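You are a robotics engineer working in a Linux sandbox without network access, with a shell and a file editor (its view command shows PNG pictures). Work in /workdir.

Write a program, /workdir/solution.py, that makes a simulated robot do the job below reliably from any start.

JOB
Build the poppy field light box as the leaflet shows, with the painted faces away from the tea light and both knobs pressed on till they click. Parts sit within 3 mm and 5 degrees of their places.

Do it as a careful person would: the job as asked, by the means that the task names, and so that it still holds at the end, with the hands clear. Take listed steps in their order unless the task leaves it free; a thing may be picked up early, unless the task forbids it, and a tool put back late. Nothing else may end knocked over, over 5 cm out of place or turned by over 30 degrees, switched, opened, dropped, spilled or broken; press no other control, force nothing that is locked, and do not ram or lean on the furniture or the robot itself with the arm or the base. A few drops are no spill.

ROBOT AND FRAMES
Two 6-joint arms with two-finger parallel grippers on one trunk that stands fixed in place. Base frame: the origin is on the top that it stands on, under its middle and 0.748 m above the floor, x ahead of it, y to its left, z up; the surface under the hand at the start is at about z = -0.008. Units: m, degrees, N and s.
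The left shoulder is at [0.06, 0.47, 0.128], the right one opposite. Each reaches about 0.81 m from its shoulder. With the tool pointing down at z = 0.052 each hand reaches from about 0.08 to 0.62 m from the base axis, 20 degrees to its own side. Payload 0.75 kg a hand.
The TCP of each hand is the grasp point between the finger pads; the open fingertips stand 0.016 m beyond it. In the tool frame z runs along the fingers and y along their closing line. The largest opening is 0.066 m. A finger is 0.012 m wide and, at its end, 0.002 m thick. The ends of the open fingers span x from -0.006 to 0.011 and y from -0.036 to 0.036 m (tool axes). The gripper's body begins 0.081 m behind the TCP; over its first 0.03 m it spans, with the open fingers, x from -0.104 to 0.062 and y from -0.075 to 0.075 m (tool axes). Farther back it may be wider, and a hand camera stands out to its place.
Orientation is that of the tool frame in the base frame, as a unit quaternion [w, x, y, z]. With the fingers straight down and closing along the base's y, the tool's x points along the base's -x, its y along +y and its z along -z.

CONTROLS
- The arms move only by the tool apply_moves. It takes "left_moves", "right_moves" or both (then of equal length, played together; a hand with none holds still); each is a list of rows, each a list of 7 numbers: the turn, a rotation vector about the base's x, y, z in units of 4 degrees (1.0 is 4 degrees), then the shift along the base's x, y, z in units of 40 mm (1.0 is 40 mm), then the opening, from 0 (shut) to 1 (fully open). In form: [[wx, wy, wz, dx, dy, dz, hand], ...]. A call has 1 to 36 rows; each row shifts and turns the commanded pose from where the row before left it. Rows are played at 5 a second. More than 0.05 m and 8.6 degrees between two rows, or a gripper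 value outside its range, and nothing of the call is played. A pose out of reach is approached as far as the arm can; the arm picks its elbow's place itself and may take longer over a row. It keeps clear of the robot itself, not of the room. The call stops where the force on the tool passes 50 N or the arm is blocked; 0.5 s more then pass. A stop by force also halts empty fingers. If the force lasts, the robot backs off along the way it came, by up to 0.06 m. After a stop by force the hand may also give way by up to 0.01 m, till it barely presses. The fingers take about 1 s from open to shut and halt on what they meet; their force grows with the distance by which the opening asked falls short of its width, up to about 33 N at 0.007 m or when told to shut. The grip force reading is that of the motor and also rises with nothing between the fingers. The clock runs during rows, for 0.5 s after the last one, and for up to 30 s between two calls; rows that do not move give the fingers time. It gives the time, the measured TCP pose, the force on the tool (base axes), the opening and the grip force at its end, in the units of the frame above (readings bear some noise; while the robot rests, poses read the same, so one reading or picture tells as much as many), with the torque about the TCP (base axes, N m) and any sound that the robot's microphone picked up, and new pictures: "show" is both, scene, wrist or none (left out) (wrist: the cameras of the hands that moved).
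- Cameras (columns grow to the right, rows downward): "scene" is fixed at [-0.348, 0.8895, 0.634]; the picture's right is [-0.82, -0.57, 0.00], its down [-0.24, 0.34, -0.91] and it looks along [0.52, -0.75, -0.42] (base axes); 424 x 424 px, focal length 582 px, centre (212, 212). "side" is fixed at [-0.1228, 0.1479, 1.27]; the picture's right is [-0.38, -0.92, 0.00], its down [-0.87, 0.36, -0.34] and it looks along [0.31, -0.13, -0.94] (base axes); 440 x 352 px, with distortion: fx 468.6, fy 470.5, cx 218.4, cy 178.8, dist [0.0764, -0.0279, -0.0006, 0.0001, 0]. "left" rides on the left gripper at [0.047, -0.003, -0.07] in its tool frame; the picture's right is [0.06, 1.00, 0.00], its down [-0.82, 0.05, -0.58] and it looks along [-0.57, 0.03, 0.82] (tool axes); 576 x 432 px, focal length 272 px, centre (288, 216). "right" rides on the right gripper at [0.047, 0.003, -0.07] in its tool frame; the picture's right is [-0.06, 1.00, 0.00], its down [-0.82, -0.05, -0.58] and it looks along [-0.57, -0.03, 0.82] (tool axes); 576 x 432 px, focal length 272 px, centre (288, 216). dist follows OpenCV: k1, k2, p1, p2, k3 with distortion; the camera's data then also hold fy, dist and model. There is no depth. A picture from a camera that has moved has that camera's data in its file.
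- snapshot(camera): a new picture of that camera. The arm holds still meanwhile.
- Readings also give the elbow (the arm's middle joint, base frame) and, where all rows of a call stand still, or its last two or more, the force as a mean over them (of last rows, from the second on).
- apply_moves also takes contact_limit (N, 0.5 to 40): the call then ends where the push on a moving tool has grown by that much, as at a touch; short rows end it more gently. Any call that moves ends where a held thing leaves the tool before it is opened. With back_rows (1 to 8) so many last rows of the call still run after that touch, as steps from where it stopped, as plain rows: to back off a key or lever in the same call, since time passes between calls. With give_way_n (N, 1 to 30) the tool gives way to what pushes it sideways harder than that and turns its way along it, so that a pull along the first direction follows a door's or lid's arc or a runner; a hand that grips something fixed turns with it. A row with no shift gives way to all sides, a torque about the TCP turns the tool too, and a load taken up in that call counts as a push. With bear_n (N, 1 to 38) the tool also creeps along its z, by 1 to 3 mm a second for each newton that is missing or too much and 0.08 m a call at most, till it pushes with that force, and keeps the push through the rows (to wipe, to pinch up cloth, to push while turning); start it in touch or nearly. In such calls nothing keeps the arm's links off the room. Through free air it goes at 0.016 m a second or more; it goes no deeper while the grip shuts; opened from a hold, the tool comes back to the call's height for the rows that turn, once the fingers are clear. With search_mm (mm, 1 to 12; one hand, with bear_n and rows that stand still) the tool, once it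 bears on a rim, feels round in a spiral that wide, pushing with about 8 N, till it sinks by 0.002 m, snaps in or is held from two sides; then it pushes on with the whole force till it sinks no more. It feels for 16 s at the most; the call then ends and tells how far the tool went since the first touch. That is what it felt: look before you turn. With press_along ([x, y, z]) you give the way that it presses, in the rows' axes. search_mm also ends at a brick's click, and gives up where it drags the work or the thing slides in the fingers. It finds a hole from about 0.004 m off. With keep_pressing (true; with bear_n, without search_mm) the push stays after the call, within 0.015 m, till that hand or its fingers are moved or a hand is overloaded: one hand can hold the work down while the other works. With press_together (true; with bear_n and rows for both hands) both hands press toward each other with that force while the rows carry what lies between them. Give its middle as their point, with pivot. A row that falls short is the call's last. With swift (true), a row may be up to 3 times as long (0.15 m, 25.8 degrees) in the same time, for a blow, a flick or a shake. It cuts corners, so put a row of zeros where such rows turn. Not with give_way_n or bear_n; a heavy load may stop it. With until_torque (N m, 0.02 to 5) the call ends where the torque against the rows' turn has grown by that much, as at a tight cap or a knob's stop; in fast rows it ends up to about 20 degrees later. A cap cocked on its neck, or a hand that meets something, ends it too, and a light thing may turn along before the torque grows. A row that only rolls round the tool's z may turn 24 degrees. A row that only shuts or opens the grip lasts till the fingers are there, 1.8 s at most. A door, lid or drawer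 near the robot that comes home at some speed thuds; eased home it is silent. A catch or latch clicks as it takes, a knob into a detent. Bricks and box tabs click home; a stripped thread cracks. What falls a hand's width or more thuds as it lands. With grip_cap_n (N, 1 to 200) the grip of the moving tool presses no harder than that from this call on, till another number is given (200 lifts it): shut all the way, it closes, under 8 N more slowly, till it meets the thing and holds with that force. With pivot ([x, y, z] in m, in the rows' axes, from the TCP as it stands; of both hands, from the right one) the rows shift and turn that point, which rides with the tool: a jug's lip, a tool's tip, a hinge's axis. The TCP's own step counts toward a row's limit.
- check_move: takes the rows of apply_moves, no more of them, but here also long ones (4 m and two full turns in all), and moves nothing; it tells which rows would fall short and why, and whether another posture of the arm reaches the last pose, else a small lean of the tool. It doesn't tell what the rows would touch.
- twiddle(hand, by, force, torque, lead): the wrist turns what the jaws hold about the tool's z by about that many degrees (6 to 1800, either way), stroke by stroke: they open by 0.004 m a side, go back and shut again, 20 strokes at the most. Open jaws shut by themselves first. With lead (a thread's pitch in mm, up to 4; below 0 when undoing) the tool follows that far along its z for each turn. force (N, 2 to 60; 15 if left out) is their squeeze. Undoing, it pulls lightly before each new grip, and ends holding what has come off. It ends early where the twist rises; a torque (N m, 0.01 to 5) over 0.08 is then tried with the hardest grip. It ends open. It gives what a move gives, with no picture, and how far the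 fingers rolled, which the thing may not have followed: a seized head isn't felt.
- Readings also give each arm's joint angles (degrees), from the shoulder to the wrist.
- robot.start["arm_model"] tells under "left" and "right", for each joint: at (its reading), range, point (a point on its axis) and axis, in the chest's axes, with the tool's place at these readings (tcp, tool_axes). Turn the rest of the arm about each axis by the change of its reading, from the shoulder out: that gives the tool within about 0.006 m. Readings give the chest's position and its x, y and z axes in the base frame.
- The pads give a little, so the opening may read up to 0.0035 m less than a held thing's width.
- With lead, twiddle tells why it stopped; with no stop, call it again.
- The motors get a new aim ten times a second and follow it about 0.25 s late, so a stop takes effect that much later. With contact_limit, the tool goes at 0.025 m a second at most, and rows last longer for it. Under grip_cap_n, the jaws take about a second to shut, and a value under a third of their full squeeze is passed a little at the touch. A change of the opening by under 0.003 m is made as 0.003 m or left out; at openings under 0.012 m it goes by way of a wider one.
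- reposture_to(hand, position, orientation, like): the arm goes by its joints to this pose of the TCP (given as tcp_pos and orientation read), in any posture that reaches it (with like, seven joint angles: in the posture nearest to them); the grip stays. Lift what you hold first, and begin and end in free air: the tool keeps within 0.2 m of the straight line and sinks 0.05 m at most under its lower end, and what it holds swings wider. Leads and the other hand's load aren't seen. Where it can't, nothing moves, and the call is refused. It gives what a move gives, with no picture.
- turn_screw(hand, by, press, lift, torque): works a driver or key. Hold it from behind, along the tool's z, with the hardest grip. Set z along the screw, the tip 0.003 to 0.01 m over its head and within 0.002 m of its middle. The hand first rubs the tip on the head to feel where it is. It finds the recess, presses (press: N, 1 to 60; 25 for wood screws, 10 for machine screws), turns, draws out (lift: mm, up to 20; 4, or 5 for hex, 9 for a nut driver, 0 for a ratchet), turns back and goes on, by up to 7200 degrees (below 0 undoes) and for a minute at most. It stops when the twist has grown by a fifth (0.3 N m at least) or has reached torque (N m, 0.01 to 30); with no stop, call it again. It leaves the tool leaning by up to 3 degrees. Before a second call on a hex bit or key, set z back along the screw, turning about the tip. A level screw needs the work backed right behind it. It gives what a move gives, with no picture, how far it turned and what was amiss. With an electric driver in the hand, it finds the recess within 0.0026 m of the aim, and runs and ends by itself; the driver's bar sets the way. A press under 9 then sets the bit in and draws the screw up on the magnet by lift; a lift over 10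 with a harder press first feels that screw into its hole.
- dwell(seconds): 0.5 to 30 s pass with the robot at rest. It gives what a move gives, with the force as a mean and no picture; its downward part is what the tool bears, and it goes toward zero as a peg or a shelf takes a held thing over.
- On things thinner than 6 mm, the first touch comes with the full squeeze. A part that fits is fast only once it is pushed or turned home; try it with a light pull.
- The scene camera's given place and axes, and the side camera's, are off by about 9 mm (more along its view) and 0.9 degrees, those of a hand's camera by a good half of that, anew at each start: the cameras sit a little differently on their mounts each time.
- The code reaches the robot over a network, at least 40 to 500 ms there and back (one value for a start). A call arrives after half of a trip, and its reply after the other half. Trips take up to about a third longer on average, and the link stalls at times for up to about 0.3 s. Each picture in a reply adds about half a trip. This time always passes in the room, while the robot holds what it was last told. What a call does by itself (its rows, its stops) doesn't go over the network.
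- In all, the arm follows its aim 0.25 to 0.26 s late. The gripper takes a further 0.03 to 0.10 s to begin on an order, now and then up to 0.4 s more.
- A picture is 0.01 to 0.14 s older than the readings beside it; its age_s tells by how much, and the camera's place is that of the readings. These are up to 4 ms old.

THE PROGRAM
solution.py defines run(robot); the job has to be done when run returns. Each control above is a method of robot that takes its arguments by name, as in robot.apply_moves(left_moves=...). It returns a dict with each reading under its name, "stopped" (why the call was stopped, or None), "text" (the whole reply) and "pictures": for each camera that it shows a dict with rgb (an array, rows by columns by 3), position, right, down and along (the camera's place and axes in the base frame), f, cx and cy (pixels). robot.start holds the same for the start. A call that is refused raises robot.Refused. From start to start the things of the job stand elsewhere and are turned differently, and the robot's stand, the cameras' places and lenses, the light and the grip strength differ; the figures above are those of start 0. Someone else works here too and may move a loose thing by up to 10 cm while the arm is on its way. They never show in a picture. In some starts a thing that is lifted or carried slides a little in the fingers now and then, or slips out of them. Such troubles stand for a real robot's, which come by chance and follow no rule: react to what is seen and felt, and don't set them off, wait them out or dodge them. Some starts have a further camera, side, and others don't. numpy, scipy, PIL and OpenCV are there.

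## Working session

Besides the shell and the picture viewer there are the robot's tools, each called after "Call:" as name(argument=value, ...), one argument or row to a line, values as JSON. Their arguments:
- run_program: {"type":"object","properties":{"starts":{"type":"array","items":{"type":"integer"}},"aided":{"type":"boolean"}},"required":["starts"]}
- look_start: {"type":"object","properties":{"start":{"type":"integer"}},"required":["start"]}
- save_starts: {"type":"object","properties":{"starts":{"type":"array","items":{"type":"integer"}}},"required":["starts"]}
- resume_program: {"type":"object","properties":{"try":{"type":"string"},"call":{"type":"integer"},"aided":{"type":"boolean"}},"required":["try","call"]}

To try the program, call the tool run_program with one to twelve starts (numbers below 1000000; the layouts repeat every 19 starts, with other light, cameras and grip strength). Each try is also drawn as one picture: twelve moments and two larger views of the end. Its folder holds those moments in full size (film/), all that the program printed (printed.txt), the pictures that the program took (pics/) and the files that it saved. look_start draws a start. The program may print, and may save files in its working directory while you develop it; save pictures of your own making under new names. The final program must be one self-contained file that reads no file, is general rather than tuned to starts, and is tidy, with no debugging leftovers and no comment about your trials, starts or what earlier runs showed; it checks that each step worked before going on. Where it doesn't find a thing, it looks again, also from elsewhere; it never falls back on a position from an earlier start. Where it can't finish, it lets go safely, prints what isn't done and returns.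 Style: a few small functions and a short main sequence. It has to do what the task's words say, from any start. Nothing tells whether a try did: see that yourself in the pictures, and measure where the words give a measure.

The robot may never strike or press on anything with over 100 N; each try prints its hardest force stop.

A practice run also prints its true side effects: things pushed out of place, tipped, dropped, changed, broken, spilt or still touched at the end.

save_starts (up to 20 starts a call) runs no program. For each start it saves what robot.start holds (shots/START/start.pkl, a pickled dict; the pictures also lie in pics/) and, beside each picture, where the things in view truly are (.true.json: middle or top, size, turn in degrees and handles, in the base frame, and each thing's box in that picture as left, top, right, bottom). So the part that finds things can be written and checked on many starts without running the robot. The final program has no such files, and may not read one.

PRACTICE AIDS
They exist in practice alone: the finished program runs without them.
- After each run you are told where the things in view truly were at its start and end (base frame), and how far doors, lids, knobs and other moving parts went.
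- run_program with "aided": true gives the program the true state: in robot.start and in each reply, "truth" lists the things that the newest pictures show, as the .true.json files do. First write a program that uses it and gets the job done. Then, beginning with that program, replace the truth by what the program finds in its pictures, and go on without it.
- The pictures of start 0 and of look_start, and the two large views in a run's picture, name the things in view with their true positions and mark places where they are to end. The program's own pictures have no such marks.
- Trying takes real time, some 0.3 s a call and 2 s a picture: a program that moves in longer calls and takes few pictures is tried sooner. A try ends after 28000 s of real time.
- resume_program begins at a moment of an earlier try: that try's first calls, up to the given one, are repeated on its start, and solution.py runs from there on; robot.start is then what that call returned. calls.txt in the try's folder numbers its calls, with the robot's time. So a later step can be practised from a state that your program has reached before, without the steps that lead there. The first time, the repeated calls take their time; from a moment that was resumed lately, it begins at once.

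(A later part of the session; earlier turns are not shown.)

Call:
run_program(
  starts=[30514,881268,488340,813751,989281,261250,680599,54472,944762,164570],
  aided=true,
)

```text
start 30514: the program ran to its end; ended at 1220 s after 458 calls; force stops 0; side effects: none; picture: runs/032_start30514/film.png
truly, at the start (base frame, m): grooved base middle [0.262, 0.016, 0.055], turned -85.0 degrees; green grass panel middle [0.294, 0.231, 0.048], turned -85.0 degrees; red poppy panel middle [0.186, 0.221, 0.048], turned -85.0 degrees; yellow wheat panel middle [0.33, 0.234, 0.048], turned -85.0 degrees; purple hill panel middle [0.258, 0.227, 0.048], turned -85.0 degrees; blue sky panel middle [0.222, 0.224, 0.048], turned -85.0 degrees; side wall middle [0.358, -0.13, 0.042], turned -88.0 degrees; side wall middle [0.36, -0.182, 0.042], turned -88.0 degrees; case roof middle [0.225, -0.217, 0.01], turned -88.0 degrees; electric tea light middle [0.389, -0.266, 0.016], turned -88.0 degrees; dark wooden knob middle [0.353, -0.217, 0.007], turned 97.0 degrees; dark wooden knob middle [0.33, -0.295, 0.01], turned -88.0 degrees; case parts board middle [0.293, -0.215, 0.0], turned -88.0 degrees; light box leaflet middle [0.532, 0.031, 0.124], turned -89.0 degrees; cut-out board middle [0.258, 0.227, 0.001], turned -85.0 degrees; napkin middle [0.397, -0.422, 0.019], its own corners [[0.41, -0.343, -0.006], [0.497, -0.468, -0.001], [0.366, -0.526, -0.008], [0.265, -0.382, -0.008]], 31% lying open
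truly, at the end (base frame, m): grooved base middle [0.321, 0.028, 0.055], turned -83.0 degrees; green grass panel middle [0.256, 0.021, 0.05], turned -84.0 degrees; red poppy panel middle [0.276, 0.023, 0.05], turned -84.0 degrees; yellow wheat panel middle [0.296, 0.024, 0.05], turned -83.0 degrees; purple hill panel middle [0.316, 0.028, 0.05], turned -83.0 degrees; side wall middle [0.286, 0.104, 0.056], turned 97.0 degrees; side wall middle [0.305, -0.055, 0.056], turned 96.0 degrees; case roof middle [0.296, 0.024, 0.113], turned 96.0 degrees; electric tea light middle [0.374, 0.035, 0.018], turned 132.0 degrees; dark wooden knob middle [0.305, -0.055, 0.12], turned -107.0 degrees; dark wooden knob middle [0.287, 0.104, 0.12], turned -135.0 degrees; napkin middle [0.397, -0.422, 0.019], its own corners [[0.41, -0.343, -0.006], [0.497, -0.468, -0.001], [0.366, -0.526, -0.008], [0.265, -0.382, -0.008]], 31% lying open; yellow t-shirt middle [0.343, 0.463, 0.014], its own corners (two of the hem, then the upper outer ends) [[0.317, 0.414, -0.007], [0.285, 0.474, -0.007], [0.312, 0.51, -0.007], [0.414, 0.387, -0.007]], the middle of its top edge [0.334, 0.491, 0.022], 29% lying open; case parts board middle [0.293, -0.215, 0.0], turned -88.0 degrees; cut-out board middle [0.259, 0.227, 0.001], turned -85.0 degrees; light box leaflet middle [0.532, 0.031, 0.124], turned -89.0 degrees
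RESULT te1.8 bl0.8 pu0.6 ye1.0 re0.6 gr1.0 si0.6 si1.1 ro1.0 kn0.7 kn1.1  clicks 2
calls 458 pics 120 sim 1220 real 1210 cpu 81

start 881268: the program ran to its end; ended at 1065 s after 430 calls; force stops 0; side effects: none; picture: runs/032_start881268/film.png
truly, at the start (base frame, m): grooved base middle [0.217, 0.009, 0.06], turned -90.0 degrees; green grass panel middle [0.256, 0.24, 0.053], turned -90.0 degrees; red poppy panel middle [0.148, 0.24, 0.053], turned -90.0 degrees; yellow wheat panel middle [0.292, 0.241, 0.053], turned -90.0 degrees; purple hill panel middle [0.22, 0.24, 0.053], turned -90.0 degrees; blue sky panel middle [0.184, 0.24, 0.053], turned -90.0 degrees; side wall middle [0.321, -0.144, 0.047], turned -87.0 degrees; side wall middle [0.324, -0.196, 0.047], turned -87.0 degrees; case roof middle [0.19, -0.233, 0.016], turned -87.0 degrees; electric tea light middle [0.364, -0.246, 0.022], turned -72.0 degrees; dark wooden knob middle [0.293, -0.256, 0.016], turned -87.0 degrees; dark wooden knob middle [0.308, -0.325, 0.013], turned 32.0 degrees; light box leaflet middle [0.49, 0.059, 0.13], turned -87.0 degrees; cut-out board middle [0.22, 0.24, 0.006], turned -90.0 degrees; case parts board middle [0.258, -0.23, 0.005], turned -87.0 degrees; napkin middle [0.364, -0.436, 0.025], its own corners [[0.376, -0.356, -0.001], [0.464, -0.481, 0.004], [0.334, -0.54, -0.003], [0.231, -0.397, -0.002]], 31% lying open
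truly, at the end (base frame, m): grooved base middle [0.217, 0.011, 0.06], turned -90.0 degrees; green grass panel middle [0.152, 0.011, 0.055], turned -90.0 degrees; red poppy panel middle [0.172, 0.011, 0.055], turned -90.0 degrees; yellow wheat panel middle [0.192, 0.012, 0.055], turned -90.0 degrees; blue sky panel middle [0.232, 0.01, 0.055], turned -90.0 degrees; side wall middle [0.192, 0.09, 0.061], turned -90.0 degrees; side wall middle [0.192, -0.07, 0.061], turned 90.0 degrees; case roof middle [0.192, 0.01, 0.118], turned -90.0 degrees; electric tea light middle [0.271, 0.011, 0.024], turned 19.0 degrees; dark wooden knob middle [0.192, 0.091, 0.126], turned 100.0 degrees; dark wooden knob middle [0.192, -0.069, 0.126], turned -71.0 degrees; napkin middle [0.364, -0.436, 0.025], its own corners [[0.376, -0.356, -0.001], [0.464, -0.481, 0.005], [0.334, -0.54, -0.003], [0.231, -0.397, -0.002]], 30% lying open; yellow t-shirt middle [0.298, 0.448, 0.019], its own corners (two of the hem, then the upper outer ends) [[0.273, 0.399, -0.001], [0.24, 0.458, -0.001], [0.267, 0.495, -0.002], [0.37, 0.373, -0.002]], the middle of its top edge [0.289, 0.477, 0.027], 29% lying open; case parts board middle [0.257, -0.23, 0.005], turned -87.0 degrees; cut-out board middle [0.22, 0.24, 0.006], turned -90.0 degrees; light box leaflet middle [0.49, 0.059, 0.13], turned -87.0 degrees
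RESULT te0.6 bl1.0 pu0.0 ye1.0 re0.0 gr0.0 si1.0 si1.0 ro1.0 kn1.0 kn1.0  clicks 2
calls 430 pics 121 sim 1064 real 1075 cpu 81

start 488340: the program ran to its end; ended at 1026 s after 416 calls; force stops 0; side effects: none; picture: runs/032_start488340/film.png
truly, at the start (base frame, m): grooved base middle [0.262, -0.038, 0.061], turned 0.0 degrees; green grass panel middle [0.356, 0.171, 0.054], turned -98.0 degrees; red poppy panel middle [0.249, 0.186, 0.054], turned -98.0 degrees; yellow wheat panel middle [0.392, 0.166, 0.054], turned -98.0 degrees; purple hill panel middle [0.321, 0.176, 0.054], turned -98.0 degrees; blue sky panel middle [0.285, 0.181, 0.054], turned -98.0 degrees; side wall middle [0.365, -0.19, 0.048], turned -96.0 degrees; side wall middle [0.359, -0.242, 0.048], turned -96.0 degrees; case roof middle [0.22, -0.256, 0.016], turned -96.0 degrees; electric tea light middle [0.358, -0.299, 0.022], turned -61.0 degrees; dark wooden knob middle [0.305, -0.311, 0.013], turned -173.0 degrees; dark wooden knob middle [0.312, -0.349, 0.016], turned -96.0 degrees; cut-out board middle [0.321, 0.176, 0.007], turned -98.0 degrees; light box leaflet middle [0.56, -0.046, 0.13], turned -95.0 degrees; case parts board middle [0.288, -0.264, 0.006], turned -96.0 degrees; napkin middle [0.36, -0.485, 0.025], its own corners [[0.384, -0.408, 0.0], [0.451, -0.545, 0.005], [0.314, -0.582, -0.002], [0.234, -0.425, -0.002]], 31% lying open
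truly, at the end (base frame, m): grooved base middle [0.262, -0.038, 0.061], turned 0.0 degrees; green grass panel middle [0.262, -0.103, 0.056], turned 0.0 degrees; red poppy panel middle [0.263, -0.084, 0.056], turned 0.0 degrees; yellow wheat panel middle [0.263, -0.063, 0.056], turned 0.0 degrees; purple hill panel middle [0.262, -0.043, 0.056], turned 0.0 degrees; blue sky panel middle [0.262, -0.023, 0.056], turned 0.0 degrees; side wall middle [0.342, -0.063, 0.062], turned -180.0 degrees; side wall middle [0.182, -0.064, 0.062], turned 1.0 degrees; case roof middle [0.262, -0.063, 0.119], turned -180.0 degrees; electric tea light middle [0.262, 0.015, 0.024], turned -40.0 degrees; dark wooden knob middle [0.182, -0.064, 0.126], turned -40.0 degrees; dark wooden knob middle [0.342, -0.063, 0.126], turned 144.0 degrees; yellow t-shirt middle [0.437, 0.399, 0.02], its own corners (two of the hem, then the upper outer ends) [[0.405, 0.355, -0.001], [0.381, 0.418, -0.001], [0.414, 0.45, -0.001], [0.496, 0.313, -0.001]], the middle of its top edge [0.433, 0.428, 0.028], 29% lying open; napkin middle [0.36, -0.485, 0.025], its own corners [[0.384, -0.408, 0.0], [0.451, -0.545, 0.005], [0.314, -0.582, -0.002], [0.234, -0.425, -0.002]], 31% lying open; case parts board middle [0.288, -0.264, 0.006], turned -96.0 degrees; cut-out board middle [0.321, 0.176, 0.007], turned -98.0 degrees
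RESULT te1.9 bl0.0 pu0.0 ye1.0 re1.4 gr0.0 si0.2 si1.0 ro0.0 kn0.0 kn1.0  clicks 2
calls 416 pics 110 sim 1026 real 1037 cpu 62

start 813751: the program ran to its end; ended at 1092 s after 455 calls; force stops 0; side effects: none; picture: runs/032_start813751/film.png
truly, at the start (base frame, m): grooved base middle [0.262, 0.016, 0.055], turned -85.0 degrees; green grass panel middle [0.294, 0.231, 0.048], turned -85.0 degrees; red poppy panel middle [0.186, 0.221, 0.048], turned -85.0 degrees; yellow wheat panel middle [0.33, 0.234, 0.048], turned -85.0 degrees; purple hill panel middle [0.258, 0.227, 0.048], turned -85.0 degrees; blue sky panel middle [0.222, 0.224, 0.048], turned -85.0 degrees; side wall middle [0.358, -0.13, 0.042], turned -88.0 degrees; side wall middle [0.36, -0.182, 0.042], turned -88.0 degrees; case roof middle [0.225, -0.217, 0.01], turned -88.0 degrees; electric tea light middle [0.389, -0.266, 0.016], turned -88.0 degrees; dark wooden knob middle [0.353, -0.217, 0.007], turned 97.0 degrees; dark wooden knob middle [0.33, -0.295, 0.01], turned -88.0 degrees; case parts board middle [0.293, -0.215, 0.0], turned -88.0 degrees; light box leaflet middle [0.532, 0.031, 0.124], turned -89.0 degrees; cut-out board middle [0.258, 0.227, 0.001], turned -85.0 degrees; napkin middle [0.397, -0.422, 0.019], its own corners [[0.41, -0.343, -0.006], [0.497, -0.468, -0.001], [0.366, -0.526, -0.008], [0.265, -0.382, -0.008]], 31% lying open
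truly, at the end (base frame, m): grooved base middle [0.264, 0.008, 0.055], turned -85.0 degrees; green grass panel middle [0.199, 0.003, 0.05], turned -85.0 degrees; red poppy panel middle [0.219, 0.005, 0.05], turned -85.0 degrees; yellow wheat panel middle [0.239, 0.005, 0.05], turned -85.0 degrees; blue sky panel middle [0.279, 0.01, 0.05], turned -85.0 degrees; side wall middle [0.232, 0.086, 0.056], turned 95.0 degrees; side wall middle [0.246, -0.074, 0.056], turned 96.0 degrees; case roof middle [0.239, 0.007, 0.113], turned -85.0 degrees; electric tea light middle [0.318, 0.014, 0.018], turned 149.0 degrees; dark wooden knob middle [0.246, -0.074, 0.12], turned -64.0 degrees; dark wooden knob middle [0.232, 0.086, 0.12], turned 66.0 degrees; napkin middle [0.397, -0.422, 0.019], its own corners [[0.41, -0.343, -0.006], [0.497, -0.468, -0.001], [0.366, -0.526, -0.008], [0.265, -0.382, -0.008]], 31% lying open; yellow t-shirt middle [0.343, 0.463, 0.014], its own corners (two of the hem, then the upper outer ends) [[0.317, 0.414, -0.007], [0.285, 0.474, -0.007], [0.312, 0.51, -0.007], [0.414, 0.387, -0.007]], the middle of its top edge [0.334, 0.491, 0.022], 29% lying open; case parts board middle [0.293, -0.215, 0.0], turned -88.0 degrees; cut-out board middle [0.258, 0.227, 0.001], turned -85.0 degrees; light box leaflet middle [0.532, 0.031, 0.124], turned -89.0 degrees
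RESULT te2.1 bl0.7 pu0.4 ye0.8 re0.9 gr0.7 si0.6 si0.3 ro1.2 kn0.5 kn0.1  clicks 2
calls 455 pics 117 sim 1092 real 1115 cpu 66

start 989281: the program ran to its end; ended at 784 s after 227 calls; force stops 0; side effects: none; picture: runs/032_start989281/film.png
truly, at the start (base frame, m): grooved base middle [0.294, -0.021, 0.057], turned -85.0 degrees; green grass panel middle [0.314, 0.219, 0.051], turned -79.0 degrees; red poppy panel middle [0.208, 0.199, 0.051], turned -79.0 degrees; yellow wheat panel middle [0.349, 0.226, 0.051], turned -79.0 degrees; purple hill panel middle [0.278, 0.213, 0.051], turned -79.0 degrees; blue sky panel middle [0.243, 0.206, 0.051], turned -79.0 degrees; side wall middle [0.395, -0.168, 0.045], turned -84.0 degrees; side wall middle [0.4, -0.22, 0.045], turned -84.0 degrees; case roof middle [0.268, -0.263, 0.013], turned -84.0 degrees; electric tea light middle [0.434, -0.302, 0.019], turned -84.0 degrees; dark wooden knob middle [0.372, -0.281, 0.013], turned -84.0 degrees; dark wooden knob middle [0.377, -0.335, 0.013], turned -84.0 degrees; cut-out board middle [0.278, 0.213, 0.004], turned -79.0 degrees; light box leaflet middle [0.555, 0.004, 0.127], turned -84.0 degrees; case parts board middle [0.335, -0.256, 0.003], turned -84.0 degrees; yellow t-shirt middle [0.343, 0.423, 0.017], its own corners (two of the hem, then the upper outer ends) [[0.32, 0.373, -0.004], [0.284, 0.43, -0.004], [0.309, 0.468, -0.005], [0.418, 0.351, -0.004]], the middle of its top edge [0.333, 0.451, 0.024], 29% lying open
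truly, at the end (base frame, m): grooved base middle [0.294, -0.021, 0.057], turned -85.0 degrees; green grass panel middle [0.314, 0.218, 0.051], turned -79.0 degrees; red poppy panel middle [0.208, 0.197, 0.051], turned -79.0 degrees; yellow wheat panel middle [0.349, 0.225, 0.051], turned -79.0 degrees; purple hill panel middle [0.279, 0.211, 0.051], turned -79.0 degrees; blue sky panel middle [0.243, 0.205, 0.051], turned -79.0 degrees; side wall middle [0.395, -0.168, 0.045], turned -84.0 degrees; side wall middle [0.4, -0.22, 0.045], turned -84.0 degrees; case roof middle [0.268, -0.263, 0.013], turned -84.0 degrees; electric tea light middle [0.348, -0.016, 0.021], turned -29.0 degrees; dark wooden knob middle [0.372, -0.281, 0.013], turned -84.0 degrees; dark wooden knob middle [0.377, -0.335, 0.013], turned -84.0 degrees; yellow t-shirt middle [0.343, 0.423, 0.017], its own corners (two of the hem, then the upper outer ends) [[0.32, 0.373, -0.004], [0.284, 0.43, -0.004], [0.309, 0.468, -0.005], [0.418, 0.351, -0.004]], the middle of its top edge [0.333, 0.451, 0.024], 29% lying open; case parts board middle [0.335, -0.256, 0.003], turned -84.0 degrees; napkin middle [0.452, -0.457, 0.022], its own corners [[0.46, -0.377, -0.003], [0.554, -0.497, 0.002], [0.427, -0.562, -0.005], [0.317, -0.425, -0.005]], 31% lying open; cut-out board middle [0.279, 0.211, 0.004], turned -79.0 degrees
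all
    raise Trouble(f'the {part.name} is not fitted ({why}), nor are the parts after it')
prog.Trouble: the blue panel is not fitted (the left arm does not reach so far), nor are the parts after it

RESULT te0.7 bl234.2 pu232.7 ye260.7 re225.7 gr258.9 si261.2 si136.2 ro260.6 kn371.3 kn229.8  clicks 0
calls 227 pics 50 sim 783 real 909 cpu 91

start 261250: the program ran to its end; ended at 1128 s after 487 calls; force stops 0; side effects: none; picture: runs/032_start261250/film.png
truly, at the start (base frame, m): grooved base middle [0.262, 0.016, 0.055], turned -85.0 degrees; green grass panel middle [0.294, 0.231, 0.048], turned -85.0 degrees; red poppy panel middle [0.186, 0.221, 0.048], turned -85.0 degrees; yellow wheat panel middle [0.33, 0.234, 0.048], turned -85.0 degrees; purple hill panel middle [0.258, 0.227, 0.048], turned -85.0 degrees; blue sky panel middle [0.222, 0.224, 0.048], turned -85.0 degrees; side wall middle [0.358, -0.13, 0.042], turned -88.0 degrees; side wall middle [0.36, -0.182, 0.042], turned -88.0 degrees; case roof middle [0.225, -0.217, 0.01], turned -88.0 degrees; electric tea light middle [0.389, -0.266, 0.016], turned -88.0 degrees; dark wooden knob middle [0.353, -0.217, 0.007], turned 97.0 degrees; dark wooden knob middle [0.33, -0.295, 0.01], turned -88.0 degrees; light box leaflet middle [0.532, 0.031, 0.124], turned -89.0 degrees; cut-out board middle [0.258, 0.227, 0.001], turned -85.0 degrees; case parts board middle [0.293, -0.215, 0.0], turned -88.0 degrees; napkin middle [0.397, -0.422, 0.019], its own corners [[0.41, -0.343, -0.006], [0.497, -0.468, -0.001], [0.366, -0.526, -0.008], [0.265, -0.382, -0.008]], 31% lying open
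truly, at the end (base frame, m): grooved base middle [0.262, 0.015, 0.055], turned -85.0 degrees; green grass panel middle [0.198, 0.01, 0.05], turned -85.0 degrees; red poppy panel middle [0.218, 0.011, 0.05], turned -85.0 degrees; yellow wheat panel middle [0.237, 0.013, 0.05], turned -85.0 degrees; purple hill panel middle [0.258, 0.015, 0.05], turned -85.0 degrees; blue sky panel middle [0.277, 0.017, 0.05], turned -85.0 degrees; side wall middle [0.23, 0.092, 0.056], turned -84.0 degrees; side wall middle [0.245, -0.067, 0.056], turned 95.0 degrees; case roof middle [0.238, 0.013, 0.113], turned 95.0 degrees; electric tea light middle [0.316, 0.021, 0.018], turned 170.0 degrees; dark wooden knob middle [0.245, -0.067, 0.12], turned -67.0 degrees; dark wooden knob middle [0.23, 0.092, 0.12], turned -157.0 degrees; napkin middle [0.397, -0.422, 0.019], its own corners [[0.41, -0.343, -0.006], [0.497, -0.468, -0.001], [0.366, -0.526, -0.008], [0.265, -0.382, -0.008]], 31% lying open; yellow t-shirt middle [0.343, 0.463, 0.014], its own corners (two of the hem, then the upper outer ends) [[0.317, 0.414, -0.007], [0.285, 0.474, -0.007], [0.312, 0.51, -0.007], [0.414, 0.387, -0.007]], the middle of its top edge [0.334, 0.491, 0.022], 29% lying open; case parts board middle [0.293, -0.215, 0.0], turned -88.0 degrees; cut-out board middle [0.259, 0.227, 0.001], turned -85.0 degrees
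RESULT te2.1 bl0.7 pu1.1 ye0.2 re0.8 gr1.0 si0.6 si1.0 ro0.9 kn0.5 kn0.9  clicks 2
calls 487 pics 122 sim 1128 real 1153 cpu 73

start 680599: the program ran to its end; ended at 1326 s after 524 calls; force stops 0; side effects: none; picture: runs/032_start680599/film.png
truly, at the start (base frame, m): grooved base middle [0.262, 0.016, 0.055], turned -85.0 degrees; green grass panel middle [0.294, 0.231, 0.048], turned -85.0 degrees; red poppy panel middle [0.186, 0.221, 0.048], turned -85.0 degrees; yellow wheat panel middle [0.33, 0.234, 0.048], turned -85.0 degrees; purple hill panel middle [0.258, 0.227, 0.048], turned -85.0 degrees; blue sky panel middle [0.222, 0.224, 0.048], turned -85.0 degrees; side wall middle [0.358, -0.13, 0.042], turned -88.0 degrees; side wall middle [0.36, -0.182, 0.042], turned -88.0 degrees; case roof middle [0.225, -0.217, 0.01], turned -88.0 degrees; electric tea light middle [0.389, -0.266, 0.016], turned -88.0 degrees; dark wooden knob middle [0.353, -0.217, 0.007], turned 97.0 degrees; dark wooden knob middle [0.33, -0.295, 0.01], turned -88.0 degrees; light box leaflet middle [0.532, 0.031, 0.124], turned -89.0 degrees; cut-out board middle [0.258, 0.227, 0.001], turned -85.0 degrees; case parts board middle [0.293, -0.215, 0.0], turned -88.0 degrees; napkin middle [0.397, -0.422, 0.019], its own corners [[0.41, -0.343, -0.006], [0.497, -0.468, -0.001], [0.366, -0.526, -0.008], [0.265, -0.382, -0.008]], 31% lying open
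truly, at the end (base frame, m): grooved base middle [0.261, 0.011, 0.055], turned -83.0 degrees; green grass panel middle [0.196, 0.003, 0.05], turned -83.0 degrees; red poppy panel middle [0.216, 0.006, 0.05], turned -83.0 degrees; yellow wheat panel middle [0.236, 0.009, 0.05], turned -83.0 degrees; blue sky panel middle [0.276, 0.013, 0.05], turned -83.0 degrees; side wall middle [0.227, 0.087, 0.056], turned 97.0 degrees; side wall middle [0.247, -0.072, 0.056], turned 96.0 degrees; case roof middle [0.236, 0.008, 0.113], turned 97.0 degrees; electric tea light middle [0.314, 0.017, 0.018], turned 131.0 degrees; dark wooden knob middle [0.246, -0.072, 0.12], turned -65.0 degrees; dark wooden knob middle [0.227, 0.087, 0.12], turned 51.0 degrees; napkin middle [0.397, -0.422, 0.018], its own corners [[0.409, -0.343, -0.002], [0.497, -0.468, 0.0], [0.366, -0.526, -0.008], [0.264, -0.38, -0.008]], 31% lying open; yellow t-shirt middle [0.343, 0.463, 0.014], its own corners (two of the hem, then the upper outer ends) [[0.317, 0.414, -0.007], [0.285, 0.474, -0.007], [0.312, 0.51, -0.007], [0.414, 0.387, -0.007]], the middle of its top edge [0.334, 0.491, 0.022], 29% lying open; cut-out board middle [0.258, 0.227, 0.001], turned -85.0 degrees; case parts board middle [0.293, -0.215, 0.0], turned -88.0 degrees; light box leaflet middle [0.532, 0.031, 0.124], turned -89.0 degrees
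RESULT te1.8 bl0.2 pu0.6 ye1.1 re0.6 gr0.5 si0.7 si1.2 ro0.2 kn0.7 kn0.6  clicks 2
calls 524 pics 127 sim 1325 real 1335 cpu 73

start 54472: the program ran to its end; ended at 1211 s after 459 calls; force stops 0; side effects: none; picture: runs/032_start54472/film.png
truly, at the start (base frame, m): grooved base middle [0.291, 0.004, 0.059], turned -3.0 degrees; green grass panel middle [0.273, 0.228, 0.052], turned -96.0 degrees; red poppy panel middle [0.166, 0.24, 0.052], turned -96.0 degrees; yellow wheat panel middle [0.309, 0.224, 0.052], turned -96.0 degrees; purple hill panel middle [0.237, 0.232, 0.052], turned -96.0 degrees; blue sky panel middle [0.201, 0.236, 0.052], turned -96.0 degrees; side wall middle [0.346, -0.136, 0.046], turned -87.0 degrees; side wall middle [0.349, -0.188, 0.046], turned -87.0 degrees; case roof middle [0.215, -0.226, 0.014], turned -87.0 degrees; electric tea light middle [0.393, -0.304, 0.02], turned 162.0 degrees; dark wooden knob middle [0.319, -0.248, 0.014], turned -87.0 degrees; dark wooden knob middle [0.322, -0.302, 0.014], turned -87.0 degrees; light box leaflet middle [0.514, 0.029, 0.129], turned -87.0 degrees; cut-out board middle [0.237, 0.232, 0.005], turned -96.0 degrees; case parts board middle [0.283, -0.222, 0.004], turned -87.0 degrees; napkin middle [0.391, -0.427, 0.023], its own corners [[0.403, -0.347, -0.002], [0.492, -0.471, 0.003], [0.362, -0.531, -0.004], [0.258, -0.39, -0.003]], 31% lying open
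truly, at the end (base frame, m): grooved base middle [0.291, 0.004, 0.059], turned -3.0 degrees; green grass panel middle [0.288, -0.061, 0.054], turned -3.0 degrees; red poppy panel middle [0.29, -0.041, 0.054], turned -3.0 degrees; yellow wheat panel middle [0.289, -0.021, 0.054], turned -3.0 degrees; purple hill panel middle [0.291, -0.001, 0.054], turned -3.0 degrees; blue sky panel middle [0.292, 0.02, 0.054], turned -3.0 degrees; side wall middle [0.211, -0.016, 0.06], turned -3.0 degrees; side wall middle [0.371, -0.025, 0.06], turned -3.0 degrees; case roof middle [0.29, -0.021, 0.117], turned -3.0 degrees; electric tea light middle [0.295, 0.058, 0.022], turned 138.0 degrees; dark wooden knob middle [0.37, -0.025, 0.124], turned -170.0 degrees; dark wooden knob middle [0.21, -0.016, 0.124], turned -8.0 degrees; napkin middle [0.391, -0.427, 0.023], its own corners [[0.403, -0.347, -0.002], [0.492, -0.471, 0.003], [0.362, -0.531, -0.004], [0.258, -0.39, -0.003]], 31% lying open; yellow t-shirt middle [0.319, 0.456, 0.018], its own corners (two of the hem, then the upper outer ends) [[0.294, 0.407, -0.003], [0.261, 0.466, -0.002], [0.288, 0.503, -0.003], [0.391, 0.382, -0.003]], the middle of its top edge [0.31, 0.485, 0.026], 29% lying open; case parts board middle [0.283, -0.222, 0.004], turned -87.0 degrees; cut-out board middle [0.237, 0.233, 0.005], turned -96.0 degrees
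RESULT te2.0 bl1.0 pu0.3 ye0.7 re1.4 gr0.4 si1.5 si1.4 ro0.3 kn0.8 kn0.4  clicks 2
calls 459 pics 118 sim 1211 real 1225 cpu 86

start 944762: the program ran to its end; ended at 1076 s after 428 calls; force stops 0; side effects: none; picture: runs/032_start944762/film.png
truly, at the start (base frame, m): grooved base middle [0.164, -0.016, 0.057], turned 11.0 degrees; green grass panel middle [0.28, 0.205, 0.05], turned -91.0 degrees; red poppy panel middle [0.172, 0.207, 0.05], turned -91.0 degrees; yellow wheat panel middle [0.316, 0.204, 0.05], turned -91.0 degrees; purple hill panel middle [0.244, 0.205, 0.05], turned -91.0 degrees; blue sky panel middle [0.208, 0.206, 0.05], turned -91.0 degrees; side wall middle [0.326, -0.172, 0.044], turned -91.0 degrees; side wall middle [0.325, -0.224, 0.044], turned -91.0 degrees; case roof middle [0.189, -0.252, 0.013], turned -91.0 degrees; electric tea light middle [0.361, -0.268, 0.019], turned -98.0 degrees; dark wooden knob middle [0.29, -0.281, 0.013], turned -91.0 degrees; dark wooden knob middle [0.29, -0.335, 0.013], turned -91.0 degrees; light box leaflet middle [0.504, -0.018, 0.127], turned -91.0 degrees; cut-out board middle [0.244, 0.205, 0.003], turned -91.0 degrees; case parts board middle [0.257, -0.253, 0.002], turned -91.0 degrees; napkin middle [0.351, -0.465, 0.022], its own corners [[0.368, -0.386, -0.004], [0.448, -0.516, 0.001], [0.315, -0.567, -0.006], [0.22, -0.418, -0.005]], 31% lying open
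truly, at the end (base frame, m): grooved base middle [0.164, -0.016, 0.057], turned 11.0 degrees; green grass panel middle [0.177, -0.079, 0.052], turned 11.0 degrees; red poppy panel middle [0.173, -0.06, 0.052], turned 11.0 degrees; purple hill panel middle [0.166, -0.02, 0.052], turned 11.0 degrees; blue sky panel middle [0.162, -0.001, 0.052], turned 11.0 degrees; side wall middle [0.248, -0.025, 0.058], turned -169.0 degrees; side wall middle [0.09, -0.055, 0.058], turned -168.0 degrees; case roof middle [0.169, -0.041, 0.115], turned -169.0 degrees; electric tea light middle [0.154, 0.037, 0.021], turned 132.0 degrees; dark wooden knob middle [0.091, -0.056, 0.122], turned -160.0 degrees; dark wooden knob middle [0.248, -0.025, 0.122], turned 20.0 degrees; yellow t-shirt middle [0.338, 0.421, 0.016], its own corners (two of the hem, then the upper outer ends) [[0.31, 0.374, -0.004], [0.28, 0.435, -0.004], [0.309, 0.47, -0.005], [0.405, 0.342, -0.005]], the middle of its top edge [0.331, 0.451, 0.024], 29% lying open; napkin middle [0.351, -0.465, 0.022], its own corners [[0.368, -0.386, -0.004], [0.448, -0.516, 0.001], [0.315, -0.567, -0.006], [0.22, -0.418, -0.005]], 31% lying open; case parts board middle [0.256, -0.253, 0.002], turned -91.0 degrees; cut-out board middle [0.244, 0.205, 0.003], turned -91.0 degrees; light box leaflet middle [0.504, -0.018, 0.127], turned -91.0 degrees
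RESULT te0.7 bl0.9 pu1.4 ye1.3 re0.4 gr1.0 si0.8 si0.9 ro0.5 kn0.8 kn0.8  clicks 2
calls 428 pics 113 sim 1076 real 1091 cpu 68

start 164570: the program ran to its end; ended at 1104 s after 441 calls; force stops 0; side effects: none; picture: runs/032_start164570/film.png
truly, at the start (base frame, m): grooved base middle [0.295, 0.038, 0.057], turned -98.0 degrees; green grass panel middle [0.349, 0.243, 0.051], turned -98.0 degrees; red poppy panel middle [0.242, 0.258, 0.051], turned -98.0 degrees; yellow wheat panel middle [0.385, 0.238, 0.051], turned -98.0 degrees; purple hill panel middle [0.314, 0.248, 0.051], turned -98.0 degrees; blue sky panel middle [0.278, 0.253, 0.051], turned -98.0 degrees; side wall middle [0.363, -0.152, 0.045], turned -95.0 degrees; side wall middle [0.358, -0.204, 0.045], turned -95.0 degrees; case roof middle [0.22, -0.221, 0.013], turned -95.0 degrees; electric tea light middle [0.376, -0.291, 0.019], turned -95.0 degrees; dark wooden knob middle [0.346, -0.239, 0.01], turned 85.0 degrees; dark wooden knob middle [0.314, -0.312, 0.013], turned -95.0 degrees; cut-out board middle [0.314, 0.248, 0.004], turned -98.0 degrees; case parts board middle [0.288, -0.227, 0.003], turned -95.0 degrees; light box leaflet middle [0.552, -0.015, 0.127], turned -94.0 degrees; yellow t-shirt middle [0.422, 0.438, 0.017], its own corners (two of the hem, then the upper outer ends) [[0.39, 0.394, -0.004], [0.365, 0.457, -0.004], [0.397, 0.489, -0.005], [0.482, 0.354, -0.004]], the middle of its top edge [0.417, 0.468, 0.024], 29% lying open
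truly, at the end (base frame, m): grooved base middle [0.295, 0.038, 0.057], turned -98.0 degrees; green grass panel middle [0.231, 0.048, 0.053], turned -98.0 degrees; blue sky panel middle [0.31, 0.035, 0.053], turned -98.0 degrees; side wall middle [0.281, 0.121, 0.059], turned 82.0 degrees; side wall middle [0.258, -0.037, 0.059], turned -98.0 degrees; case roof middle [0.271, 0.042, 0.116], turned -98.0 degrees; electric tea light middle [0.348, 0.031, 0.021], turned 145.0 degrees; dark wooden knob middle [0.259, -0.038, 0.123], turned -79.0 degrees; dark wooden knob middle [0.282, 0.121, 0.123], turned 46.0 degrees; napkin middle [0.364, -0.446, 0.022], its own corners [[0.388, -0.369, -0.003], [0.458, -0.504, 0.002], [0.321, -0.545, -0.005], [0.238, -0.39, -0.005]], 31% lying open; yellow t-shirt middle [0.422, 0.438, 0.017], its own corners (two of the hem, then the upper outer ends) [[0.39, 0.394, -0.004], [0.365, 0.457, -0.004], [0.397, 0.489, -0.005], [0.482, 0.354, -0.004]], the middle of its top edge [0.417, 0.468, 0.024], 29% lying open; cut-out board middle [0.314, 0.248, 0.004], turned -98.0 degrees; case parts board middle [0.288, -0.227, 0.003], turned -95.0 degrees; light box leaflet middle [0.552, -0.015, 0.127], turned -94.0 degrees
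RESULT te1.0 bl1.4 pu1.0 ye1.2 re1.2 gr1.4 si0.9 si1.5 ro1.4 kn1.2 kn1.0  clicks 2
calls 441 pics 119 sim 1104 real 1119 cpu 72
```

```bash
cd /workdir; grep -n "STEP\|PLAN\|TROUBLE\|  !\|travel" runs/032_start989281/dev.txt | sed -n 25,100p | cut -c1-220; cat src/e_motion.py
```

```text
101:PLAN c54 tea light right tilt 0/0 base [ 0. 54.  9.]
102:  travel c55 right [  24.   15.   99.    0.   66. -116.] err [ 0.1 -0.2  0.1 -0.1  0.   0.2]
108:  travel c62 right [  58.   41.   37.    0.  102. -137.] err [ 0.1 -0.7  1.1  0.1 -0.5 -0. ]
109:  travel c64 left [ 78.   5. 114. -45.  39.  70.] err [-0.2 -0.1  0.1 -0.4  0.1  0.2]
139:STEP 1 c78 blue panel
140:PLAN c78 blue panel left tilt 0/0 base [ 0. 15.  8.]
141:  travel c80 right [ 25.  -5.  85.   0. 101.  -0.] err [-0.   0.4 -0.3  0.1  0.5 -0.3]
142:  travel c81 left [ 55.  -6. 111.   1.  74. -25.] err [ 0.  -0.1  0.2  0.1 -0.2  0.2]
147:  travel c89 left [ 63.  45.  30.   1. 103. -23.] err [-0.  -0.8  0.8  0.1 -0.5  0.2]
148:  travel c90 right [  31.   39.   64.   48.   95. -114.] err [ 0.1  0.4 -0.9 -0.5  0.2  0.3]
181:  TROUBLE 113 the left arm does not reach so far
183:PLAN c115 blue panel left tilt 1/0 base [ 0. 15.  8.]
184:  travel c116 left [ 64.  50.  29.  -0. 104. -23.] err [ 0.  -0.3  0.7 -0.  -0.4  0.1]
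185:  travel c120 right [ 87.   1. 129. -72.  42. 106.] err [-0.3 -0.   0.5 -0.1 -0.1  0.3]
193:  TROUBLE 121 the left arm does not reach so far
195:PLAN c122 blue panel left tilt 0/0 base [ 0. 15.  8.]
196:  travel c123 left [ 64.  50.  29.  -0. 104. -23.] err [-0.  -0.2  0.6  0.  -0.4  0.2]
197:  travel c127 right [  29.   28.   82.   49.   83. -114.] err [ 0.1  0.  -0.2 -0.2  0.2 -0.3]
204:  TROUBLE 128 the left arm does not reach so far
206:PLAN c129 blue panel left tilt 0/0 base [ 0. 15.  8.]
207:  travel c130 left [ 64.  50.  28.  -1. 105. -23.] err [ 0.   0.8 -1.8 -0.1  1.3 -0.2]
208:  travel c133 right [ 86.  15. 124. -85.  45. 124.] err [-0.3  0.2 -0.1  0.3 -0.1  0.1]
216:  TROUBLE 134 the left arm does not reach so far
218:PLAN c135 blue panel left tilt 0/0 base [ 0. 15.  8.]
219:  travel c136 left [ 64.  50.  29.  -0. 104. -23.] err [ 0.  -0.3  0.6  0.  -0.2 -0.2]
220:  travel c140 right [  34.   54.   36.   40.  108. -113.] err [ 0.1  0.3 -1.4 -0.2  0.4 -0.1]
228:  TROUBLE 141 the left arm does not reach so far
230:PLAN c142 blue panel left tilt 0/0 base [ 0. 15.  8.]
231:  travel c143 left [ 64.  50.  28.  -0. 104. -23.] err [ 0.  -0.2  0.1  0.  -0.2  0.2]
232:  travel c146 right [ 84.   6. 129. -82.  37. 114.] err [ 0.  -0.3  0.2  0.5 -0.3 -0.3]
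240:  TROUBLE 147 the left arm does not reach so far
242:PLAN c148 blue panel left tilt 0/0 base [ 0. 15.  8.]
243:  travel c149 left [ 64.  50.  29.  -0. 104. -23.] err [ 0.   0.1  0.3 -0.   0.1 -0.1]
244:  travel c152 right [ 87.   6. 130. -99.  49. -51.] err [-0.3  0.   0.5 -0.5 -0.2  0.4]
251:  TROUBLE 153 the left arm does not reach so far
253:PLAN c154 blue panel left tilt 1/0 base [ 0. 15.  8.]
254:  travel c155 left [ 64.  49.  29.  -0. 104. -23.] err [ 0.1 -0.2 -0.   0.  -0.1  0.2]
255:  travel c159 right [  35.   47.   58.   47.   96. -118.] err [ 0.2  0.3 -0.2  0.1  0.1 -0.3]
263:  TROUBLE 160 the left arm does not reach so far
265:PLAN c161 blue panel left tilt 1/0 base [ 0. 15.  8.]
266:  travel c162 left [ 64.  50.  28.  -1. 105. -23.] err [-0.   0.1 -0.2 -0.1  0.1 -0.2]
267:  travel c165 right [ 73.  -5. 130. -45.  24.  61.] err [-0.5 -0.   0.4  0.5 -0.6 -0.4]
274:  TROUBLE 166 the left arm does not reach so far
276:PLAN c167 blue panel left tilt 0/0 base [ 0. 15.  8.]
277:  travel c168 left [ 64.  50.  28.  -1. 104. -23.] err [ 0.   0.2 -0.1 -0.1 -0.1  0.2]
278:  travel c171 right [  33.   51.   44.   41.  104. -114.] err [ 0.2  0.3 -0.2 -0.2  0.5  0.5]
286:  TROUBLE 172 the left arm does not reach so far
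288:PLAN c173 blue panel left tilt 0/0 base [ 0. 15.  8.]
289:  travel c174 left [ 64.  49.  30.  -1. 104. -23.] err [ 0.   0.1 -0.3 -0.2  0.3 -0.1]
290:  travel c177 right [ 85.   7. 130. -83.  37. 118.] err [-0.2 -0.1  0.2 -1.  -0.3  0.9]
298:  TROUBLE 178 the left arm does not reach so far
300:PLAN c180 blue panel left tilt 0/0 base [ 0. 15.  8.]
301:  travel c181 left [ 64.  49.  30.  -0. 103. -23.] err [-0.  -0.3  1.3 -0.  -0.9  0.2]
302:  travel c185 right [  33.   51.   45.   45.  105. -116.] err [ 0.3 -0.2 -0.5  0.2  0.2 -0.8]
310:  TROUBLE 186 the left arm does not reach so far
312:PLAN c188 blue panel left tilt 0/0 base [ 0. 15.  8.]
313:  travel c189 left [ 64.  49.  30.  -0. 104. -23.] err [ 0.  -0.1  0.1  0.1  0.  -0.2]
314:  travel c192 right [ 87.   5. 133. -91.  41. 125.] err [-0.2  0.   0.4 -0.7 -0.   0.6]
323:  TROUBLE 193 the left arm does not reach so far
325:PLAN c195 blue panel left tilt 0/0 base [ 0. 15.  8.]
326:  travel c196 left [ 64.  51.  27.  -0. 106. -23.] err [ 0.1  0.7 -1.8  0.2  1.2  0.2]
327:  travel c197 right [ 81.   4. 128. -71.  32. 101.] err [-0.  -0.1 -0.1  0.   0.   0.4]
336:  TROUBLE 198 the left arm does not reach so far
338:PLAN c199 blue panel left tilt 0/0 base [ 0. 15.  8.]
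339:  travel c200 left [ 64.  50.  26.  -1. 106. -23.] err [-0.   0.5 -1.9 -0.1  1.2 -0.4]
340:  travel c202 right [ 95.   7. 125. -85.  59. -56.] err [ 0.2 -0.2  0.3  0.3 -0.2  0. ]
347:  TROUBLE 203 the left arm does not reach so far
348:  TROUBLE 203 the blue panel is not fitted (the left arm does not reach so far), nor are the parts after it
358:PLAN c204 blue panel left tilt 0/1 panel rack [  0. -35.   6.]
359:  travel c206 left [ 57.  -5.  91.  -1.  96. -23.] err [-0.1  0.4 -1.   0.1  0.3  0.3]
360:  travel c208 right [ 83.  19.  92. -30.  30.  40.] err [ 0.2 -0.4  0.5  0.3 -0.2 -0.1]
390:  travel c224 left [ 25.  -5.  86.   0. 100.  -0.] err [ 0.1 -0.3  0.5  0.3 -0.5 -0. ]
391:  travel c225 right [ 25.  -5.  85.   0. 100.  -1.] err [ 0.1  0.1  0.   0.1 -0.2 -0.9]


# ---------------------------------------------------------------- motion

ROOM = np.array([block((-900, 1500), (-1500, 1500), (-500, 0)), block((-400, 40), (-45, 45), (0, 900)),
                 block((-400, 58), (-58, 58), (0, 75)), block((-900, 1500), (-1500, -550), (0, 1500)),
                 block((-900, 1500), (550, 1500), (0, 1500)), block((130, 600), (400, 600), (0, 55)),
                 block((130, 600), (-600, -400), (0, 55))])
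CRUISE, PEDESTAL = 150, 100
REST = np.array([25, -5, 85, 0, 100, 0])
SWEEP = np.array([1, 1, 0.8, 0.5, 0.5, 0.3])


def gaps(arm, q, opening, without=(), laden=True, alone=False):
    """For each of the postures q, the gap between each ball of the arm and everything else."""
    scene, other = arm.scene, arm.other()
    centres, radii = arm.balls(q, opening, laden)
    solids = scene.solids([arm.load, other.load, *without])
    solids = np.concatenate([solids, ROOM @ inv(scene.table.pose()), *scene.unseen])
    low, high = centres.reshape(-1, 3).min(0), centres.reshape(-1, 3).max(0)
    nearest = (solids[..., :3] * np.where(solids[..., :3] > 0, low, high)).sum(-1) + solids[..., 3]
    free = distance(centres, solids[nearest.max(1) <= max(80, nearest.max(1).min())])
    free[..., :-10] = np.minimum(free[..., :-10], norm(centres[..., :-10, :2] - arm.root[:2, 3], axis=-1) - PEDESTAL)
    if not alone:
        far_centres, far_radii = other.balls(np.array([other.q, *other.claims]), other.opening)
        apart = cdist(centres.reshape(-1, 3), far_centres.reshape(-1, 3)) - np.tile(far_radii, len(far_centres))
        free = np.minimum(free, apart.min(1).reshape(free.shape) - 8)
    return free - radii


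def clearance(*arguments, **options):
    return gaps(*arguments, **options).min(-1)


def strain(q):
    """A cost that grows towards the joints' limits, and is infinite beyond them."""
    slack = np.minimum(q - LOWEST, HIGHEST - q)
    cost = (np.maximum(0, 1 - slack / (10, 10, 25, 25, 25, 20)) ** 2).sum(-1) * 2
    return np.where((slack >= 0).all(-1), cost, np.inf)


def route(arm, goal, opening, margin):
    """Postures that lead to the goal, or None: two trees grown towards each other, then cut short.

    The arm keeps the margin from everything, but for those of its balls that are nearer at one end, close to that end.
    """
    ends = np.array([arm.q, goal])
    at_ends = gaps(arm, ends, opening) - 1.5

    def free(a, b):
        q = np.linspace(a, b, int(norm((a - b) * SWEEP) / 1.5) + 2)
        allowed = at_ends + 0.5 * norm((q[:, None] - ends) * SWEEP, axis=2, keepdims=True)
        return (gaps(arm, q, opening) > np.minimum(margin, allowed.min(1))).all()

    trees = [[ends[0]]], [[ends[1]]]
    way = list(ends) if free(*ends) else None
    for attempt in range(0 if way else 500):
        middle = ends[0] + RNG.uniform(-0.1, 1.1) * (ends[1] - ends[0])
        via = np.clip(middle + RNG.standard_normal(6) * min(30, 6 + attempt / 6) / SWEEP ** 0.5, LOWEST, HIGHEST)
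        if free(via, via):
            branches = [min(tree, key=lambda branch: norm((branch[-1] - via) * SWEEP)) for tree in trees]
            reached = [free(branch[-1], via) for branch in branches]
            if all(reached):
                way = branches[0] + [via] + branches[1][::-1]
                break
            for tree, branch in itertools.compress(zip(trees, branches), reached):
                tree.append(branch + [via])
    if way is None:
        return None
    for _ in range(20 * (len(way) > 2)):
        i, j = np.sort(RNG.choice(len(way) - 1, 2, replace=False))
        a, b = [way[k] + RNG.random() * (way[k + 1] - way[k]) for k in (i, j)]
        if free(a, b):
            way = way[:i + 1] + [a, b] + way[j + 1:]
    return way


def eased(count):
    return (1 - np.cos(np.linspace(0, np.pi, int(count) + 2)[1:])) / 2


def travel(arm, goal, grip=None):
    """Moves to a posture, clear of everything. The other arm is sent off if it is in the way."""
    arm.demand(goal)
    opening = arm.opening if grip is None else max(grip, arm.opening)
    room = clearance(arm, goal, opening, alone=True)
    if clearance(arm, goal, opening) < min(room, 10):
        park(arm.other())
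    way = room > -7 and (route(arm, goal, opening, 20) or route(arm, goal, opening, 9))
    if not way:
        raise Trouble(f'no free way for the {arm.side} arm')
    marks = np.r_[0, np.cumsum(norm(np.diff(way, axis=0) / (2.6, 2.6, 3, 5, 4.5, 5.5), axis=1) + 1e-6)]
    at = eased(marks[-1] * (1.25 if arm.load else 1) + 1) * marks[-1]
    arm.follow(np.stack([np.interp(at, marks, angles) for angles in np.transpose(way)], 1), grip)


def glide(arm, tool, step=12, grip=None, free=True):
    """Moves the tool along a straight line."""
    start = arm.tool.pose()
    twist = twist_of(inv(start) @ tool)
    shares = eased(max(norm(twist[3:]) / step, np.degrees(norm(twist[:3])) / 3))
    path = arm.solve(start @ pose_of(np.outer(shares, twist)))
    if abs(np.diff([arm.q, *path], axis=0)).max() > 25:
        raise Trouble(f'the {arm.side} wrist would flip')
    arm.follow(path, grip, free)


def settle(arm, tool, points, tolerance, rounds=5, weights=(1, 1, 0.4)):
    """Backs up and comes down again till these points of the tool frame are in place, above all sideways.

    Every joint thus arrives the way it will go on, with its play taken up. Returns the miss.
    """
    goal, above = arm.solve(np.array([tool, shift(z=5) @ tool]))
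    back = np.where(above > goal, 1, -1) * np.maximum(abs(above - goal), 0.3)
    for attempt in range(rounds + 1):
        miss = norm((carry(tool, points) - carry(arm.tool.pose(), points)) * weights, axis=1).max()
        if attempt == rounds or miss < tolerance and (attempt or tolerance > 1):
            return miss
        arm.follow(goal + np.outer([1, 1, 0.5, 0], back))


def rise(arm, height):
    """Raises the tool straight up by that much, or as far as its joints allow."""
    tools = np.array([shift(z=z) for z in np.linspace(0, max(height, 0), 21)]) @ arm.tool.pose()
    postures = arm.solve(tools)
    fine = ((postures > np.minimum(LOWEST, arm.q - 2)) & (postures < np.maximum(HIGHEST, arm.q + 2))).all(1)
    top = tools[np.cumprod(fine[1:]).sum()]
    if top[2, 3] > tools[0, 2, 3] + 5:
        glide(arm, top)


def park(arm):
    if abs(REST - arm.q).max() > 6:
        travel(arm, REST, None if arm.load else 66)


def viewpoints(arm, target, distances, elevations):
    """Free postures, drawn at random, in which the arm's camera faces the target."""
    bearing, elevation, away, high, flip = RNG.uniform((0, elevations[0], distances[0], -3, 0),
                                                       (360, elevations[1], distances[1], 22, 1.3), (900, 5)).T
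    cameras = shift(*target) @ turn(Z, bearing) @ turn(Y, 90 + elevation) @ turn(Z, np.where(flip < 1, 90, -90))
    cameras[:, :3, 3] -= cameras[:, :3, 2] * away[:, None]
    options = arm.solve(cameras @ turn(X, -high) @ inv(arm.camera.local))
    options = options[strain(options) < 1.2][:400]
    return list(options[clearance(arm, options, 66) > 15]) if len(options) else []


def look(arm, target, merit, distances=(190, 300), elevations=(15, 85), shoot=True):
    """Takes a picture of the target from the place, among many tried, that has the highest merit."""
    options = []
    for wider in range(8):
        if len(options) < 25:
            options += viewpoints(arm, target, np.add(distances, (0, 25 * wider)), np.add(elevations, (0, 4 * wider)))
    blank, here, merits = View(arm, arm.robot.start['pictures'][arm.side]), (arm.q, arm.opening), []
    for arm.q in options[:40]:
        arm.opening = 66
        merits.append(merit(blank) - norm(arm.q - here[0]) / 400)
    arm.q, arm.opening = here
    for best in np.argsort(merits)[::-1][:4]:
        try:
            travel(arm, options[best], 66)
            return snap(arm) if shoot else None
        except Trouble:
            continue
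    raise Trouble(f'no place for the {arm.side} camera')
```

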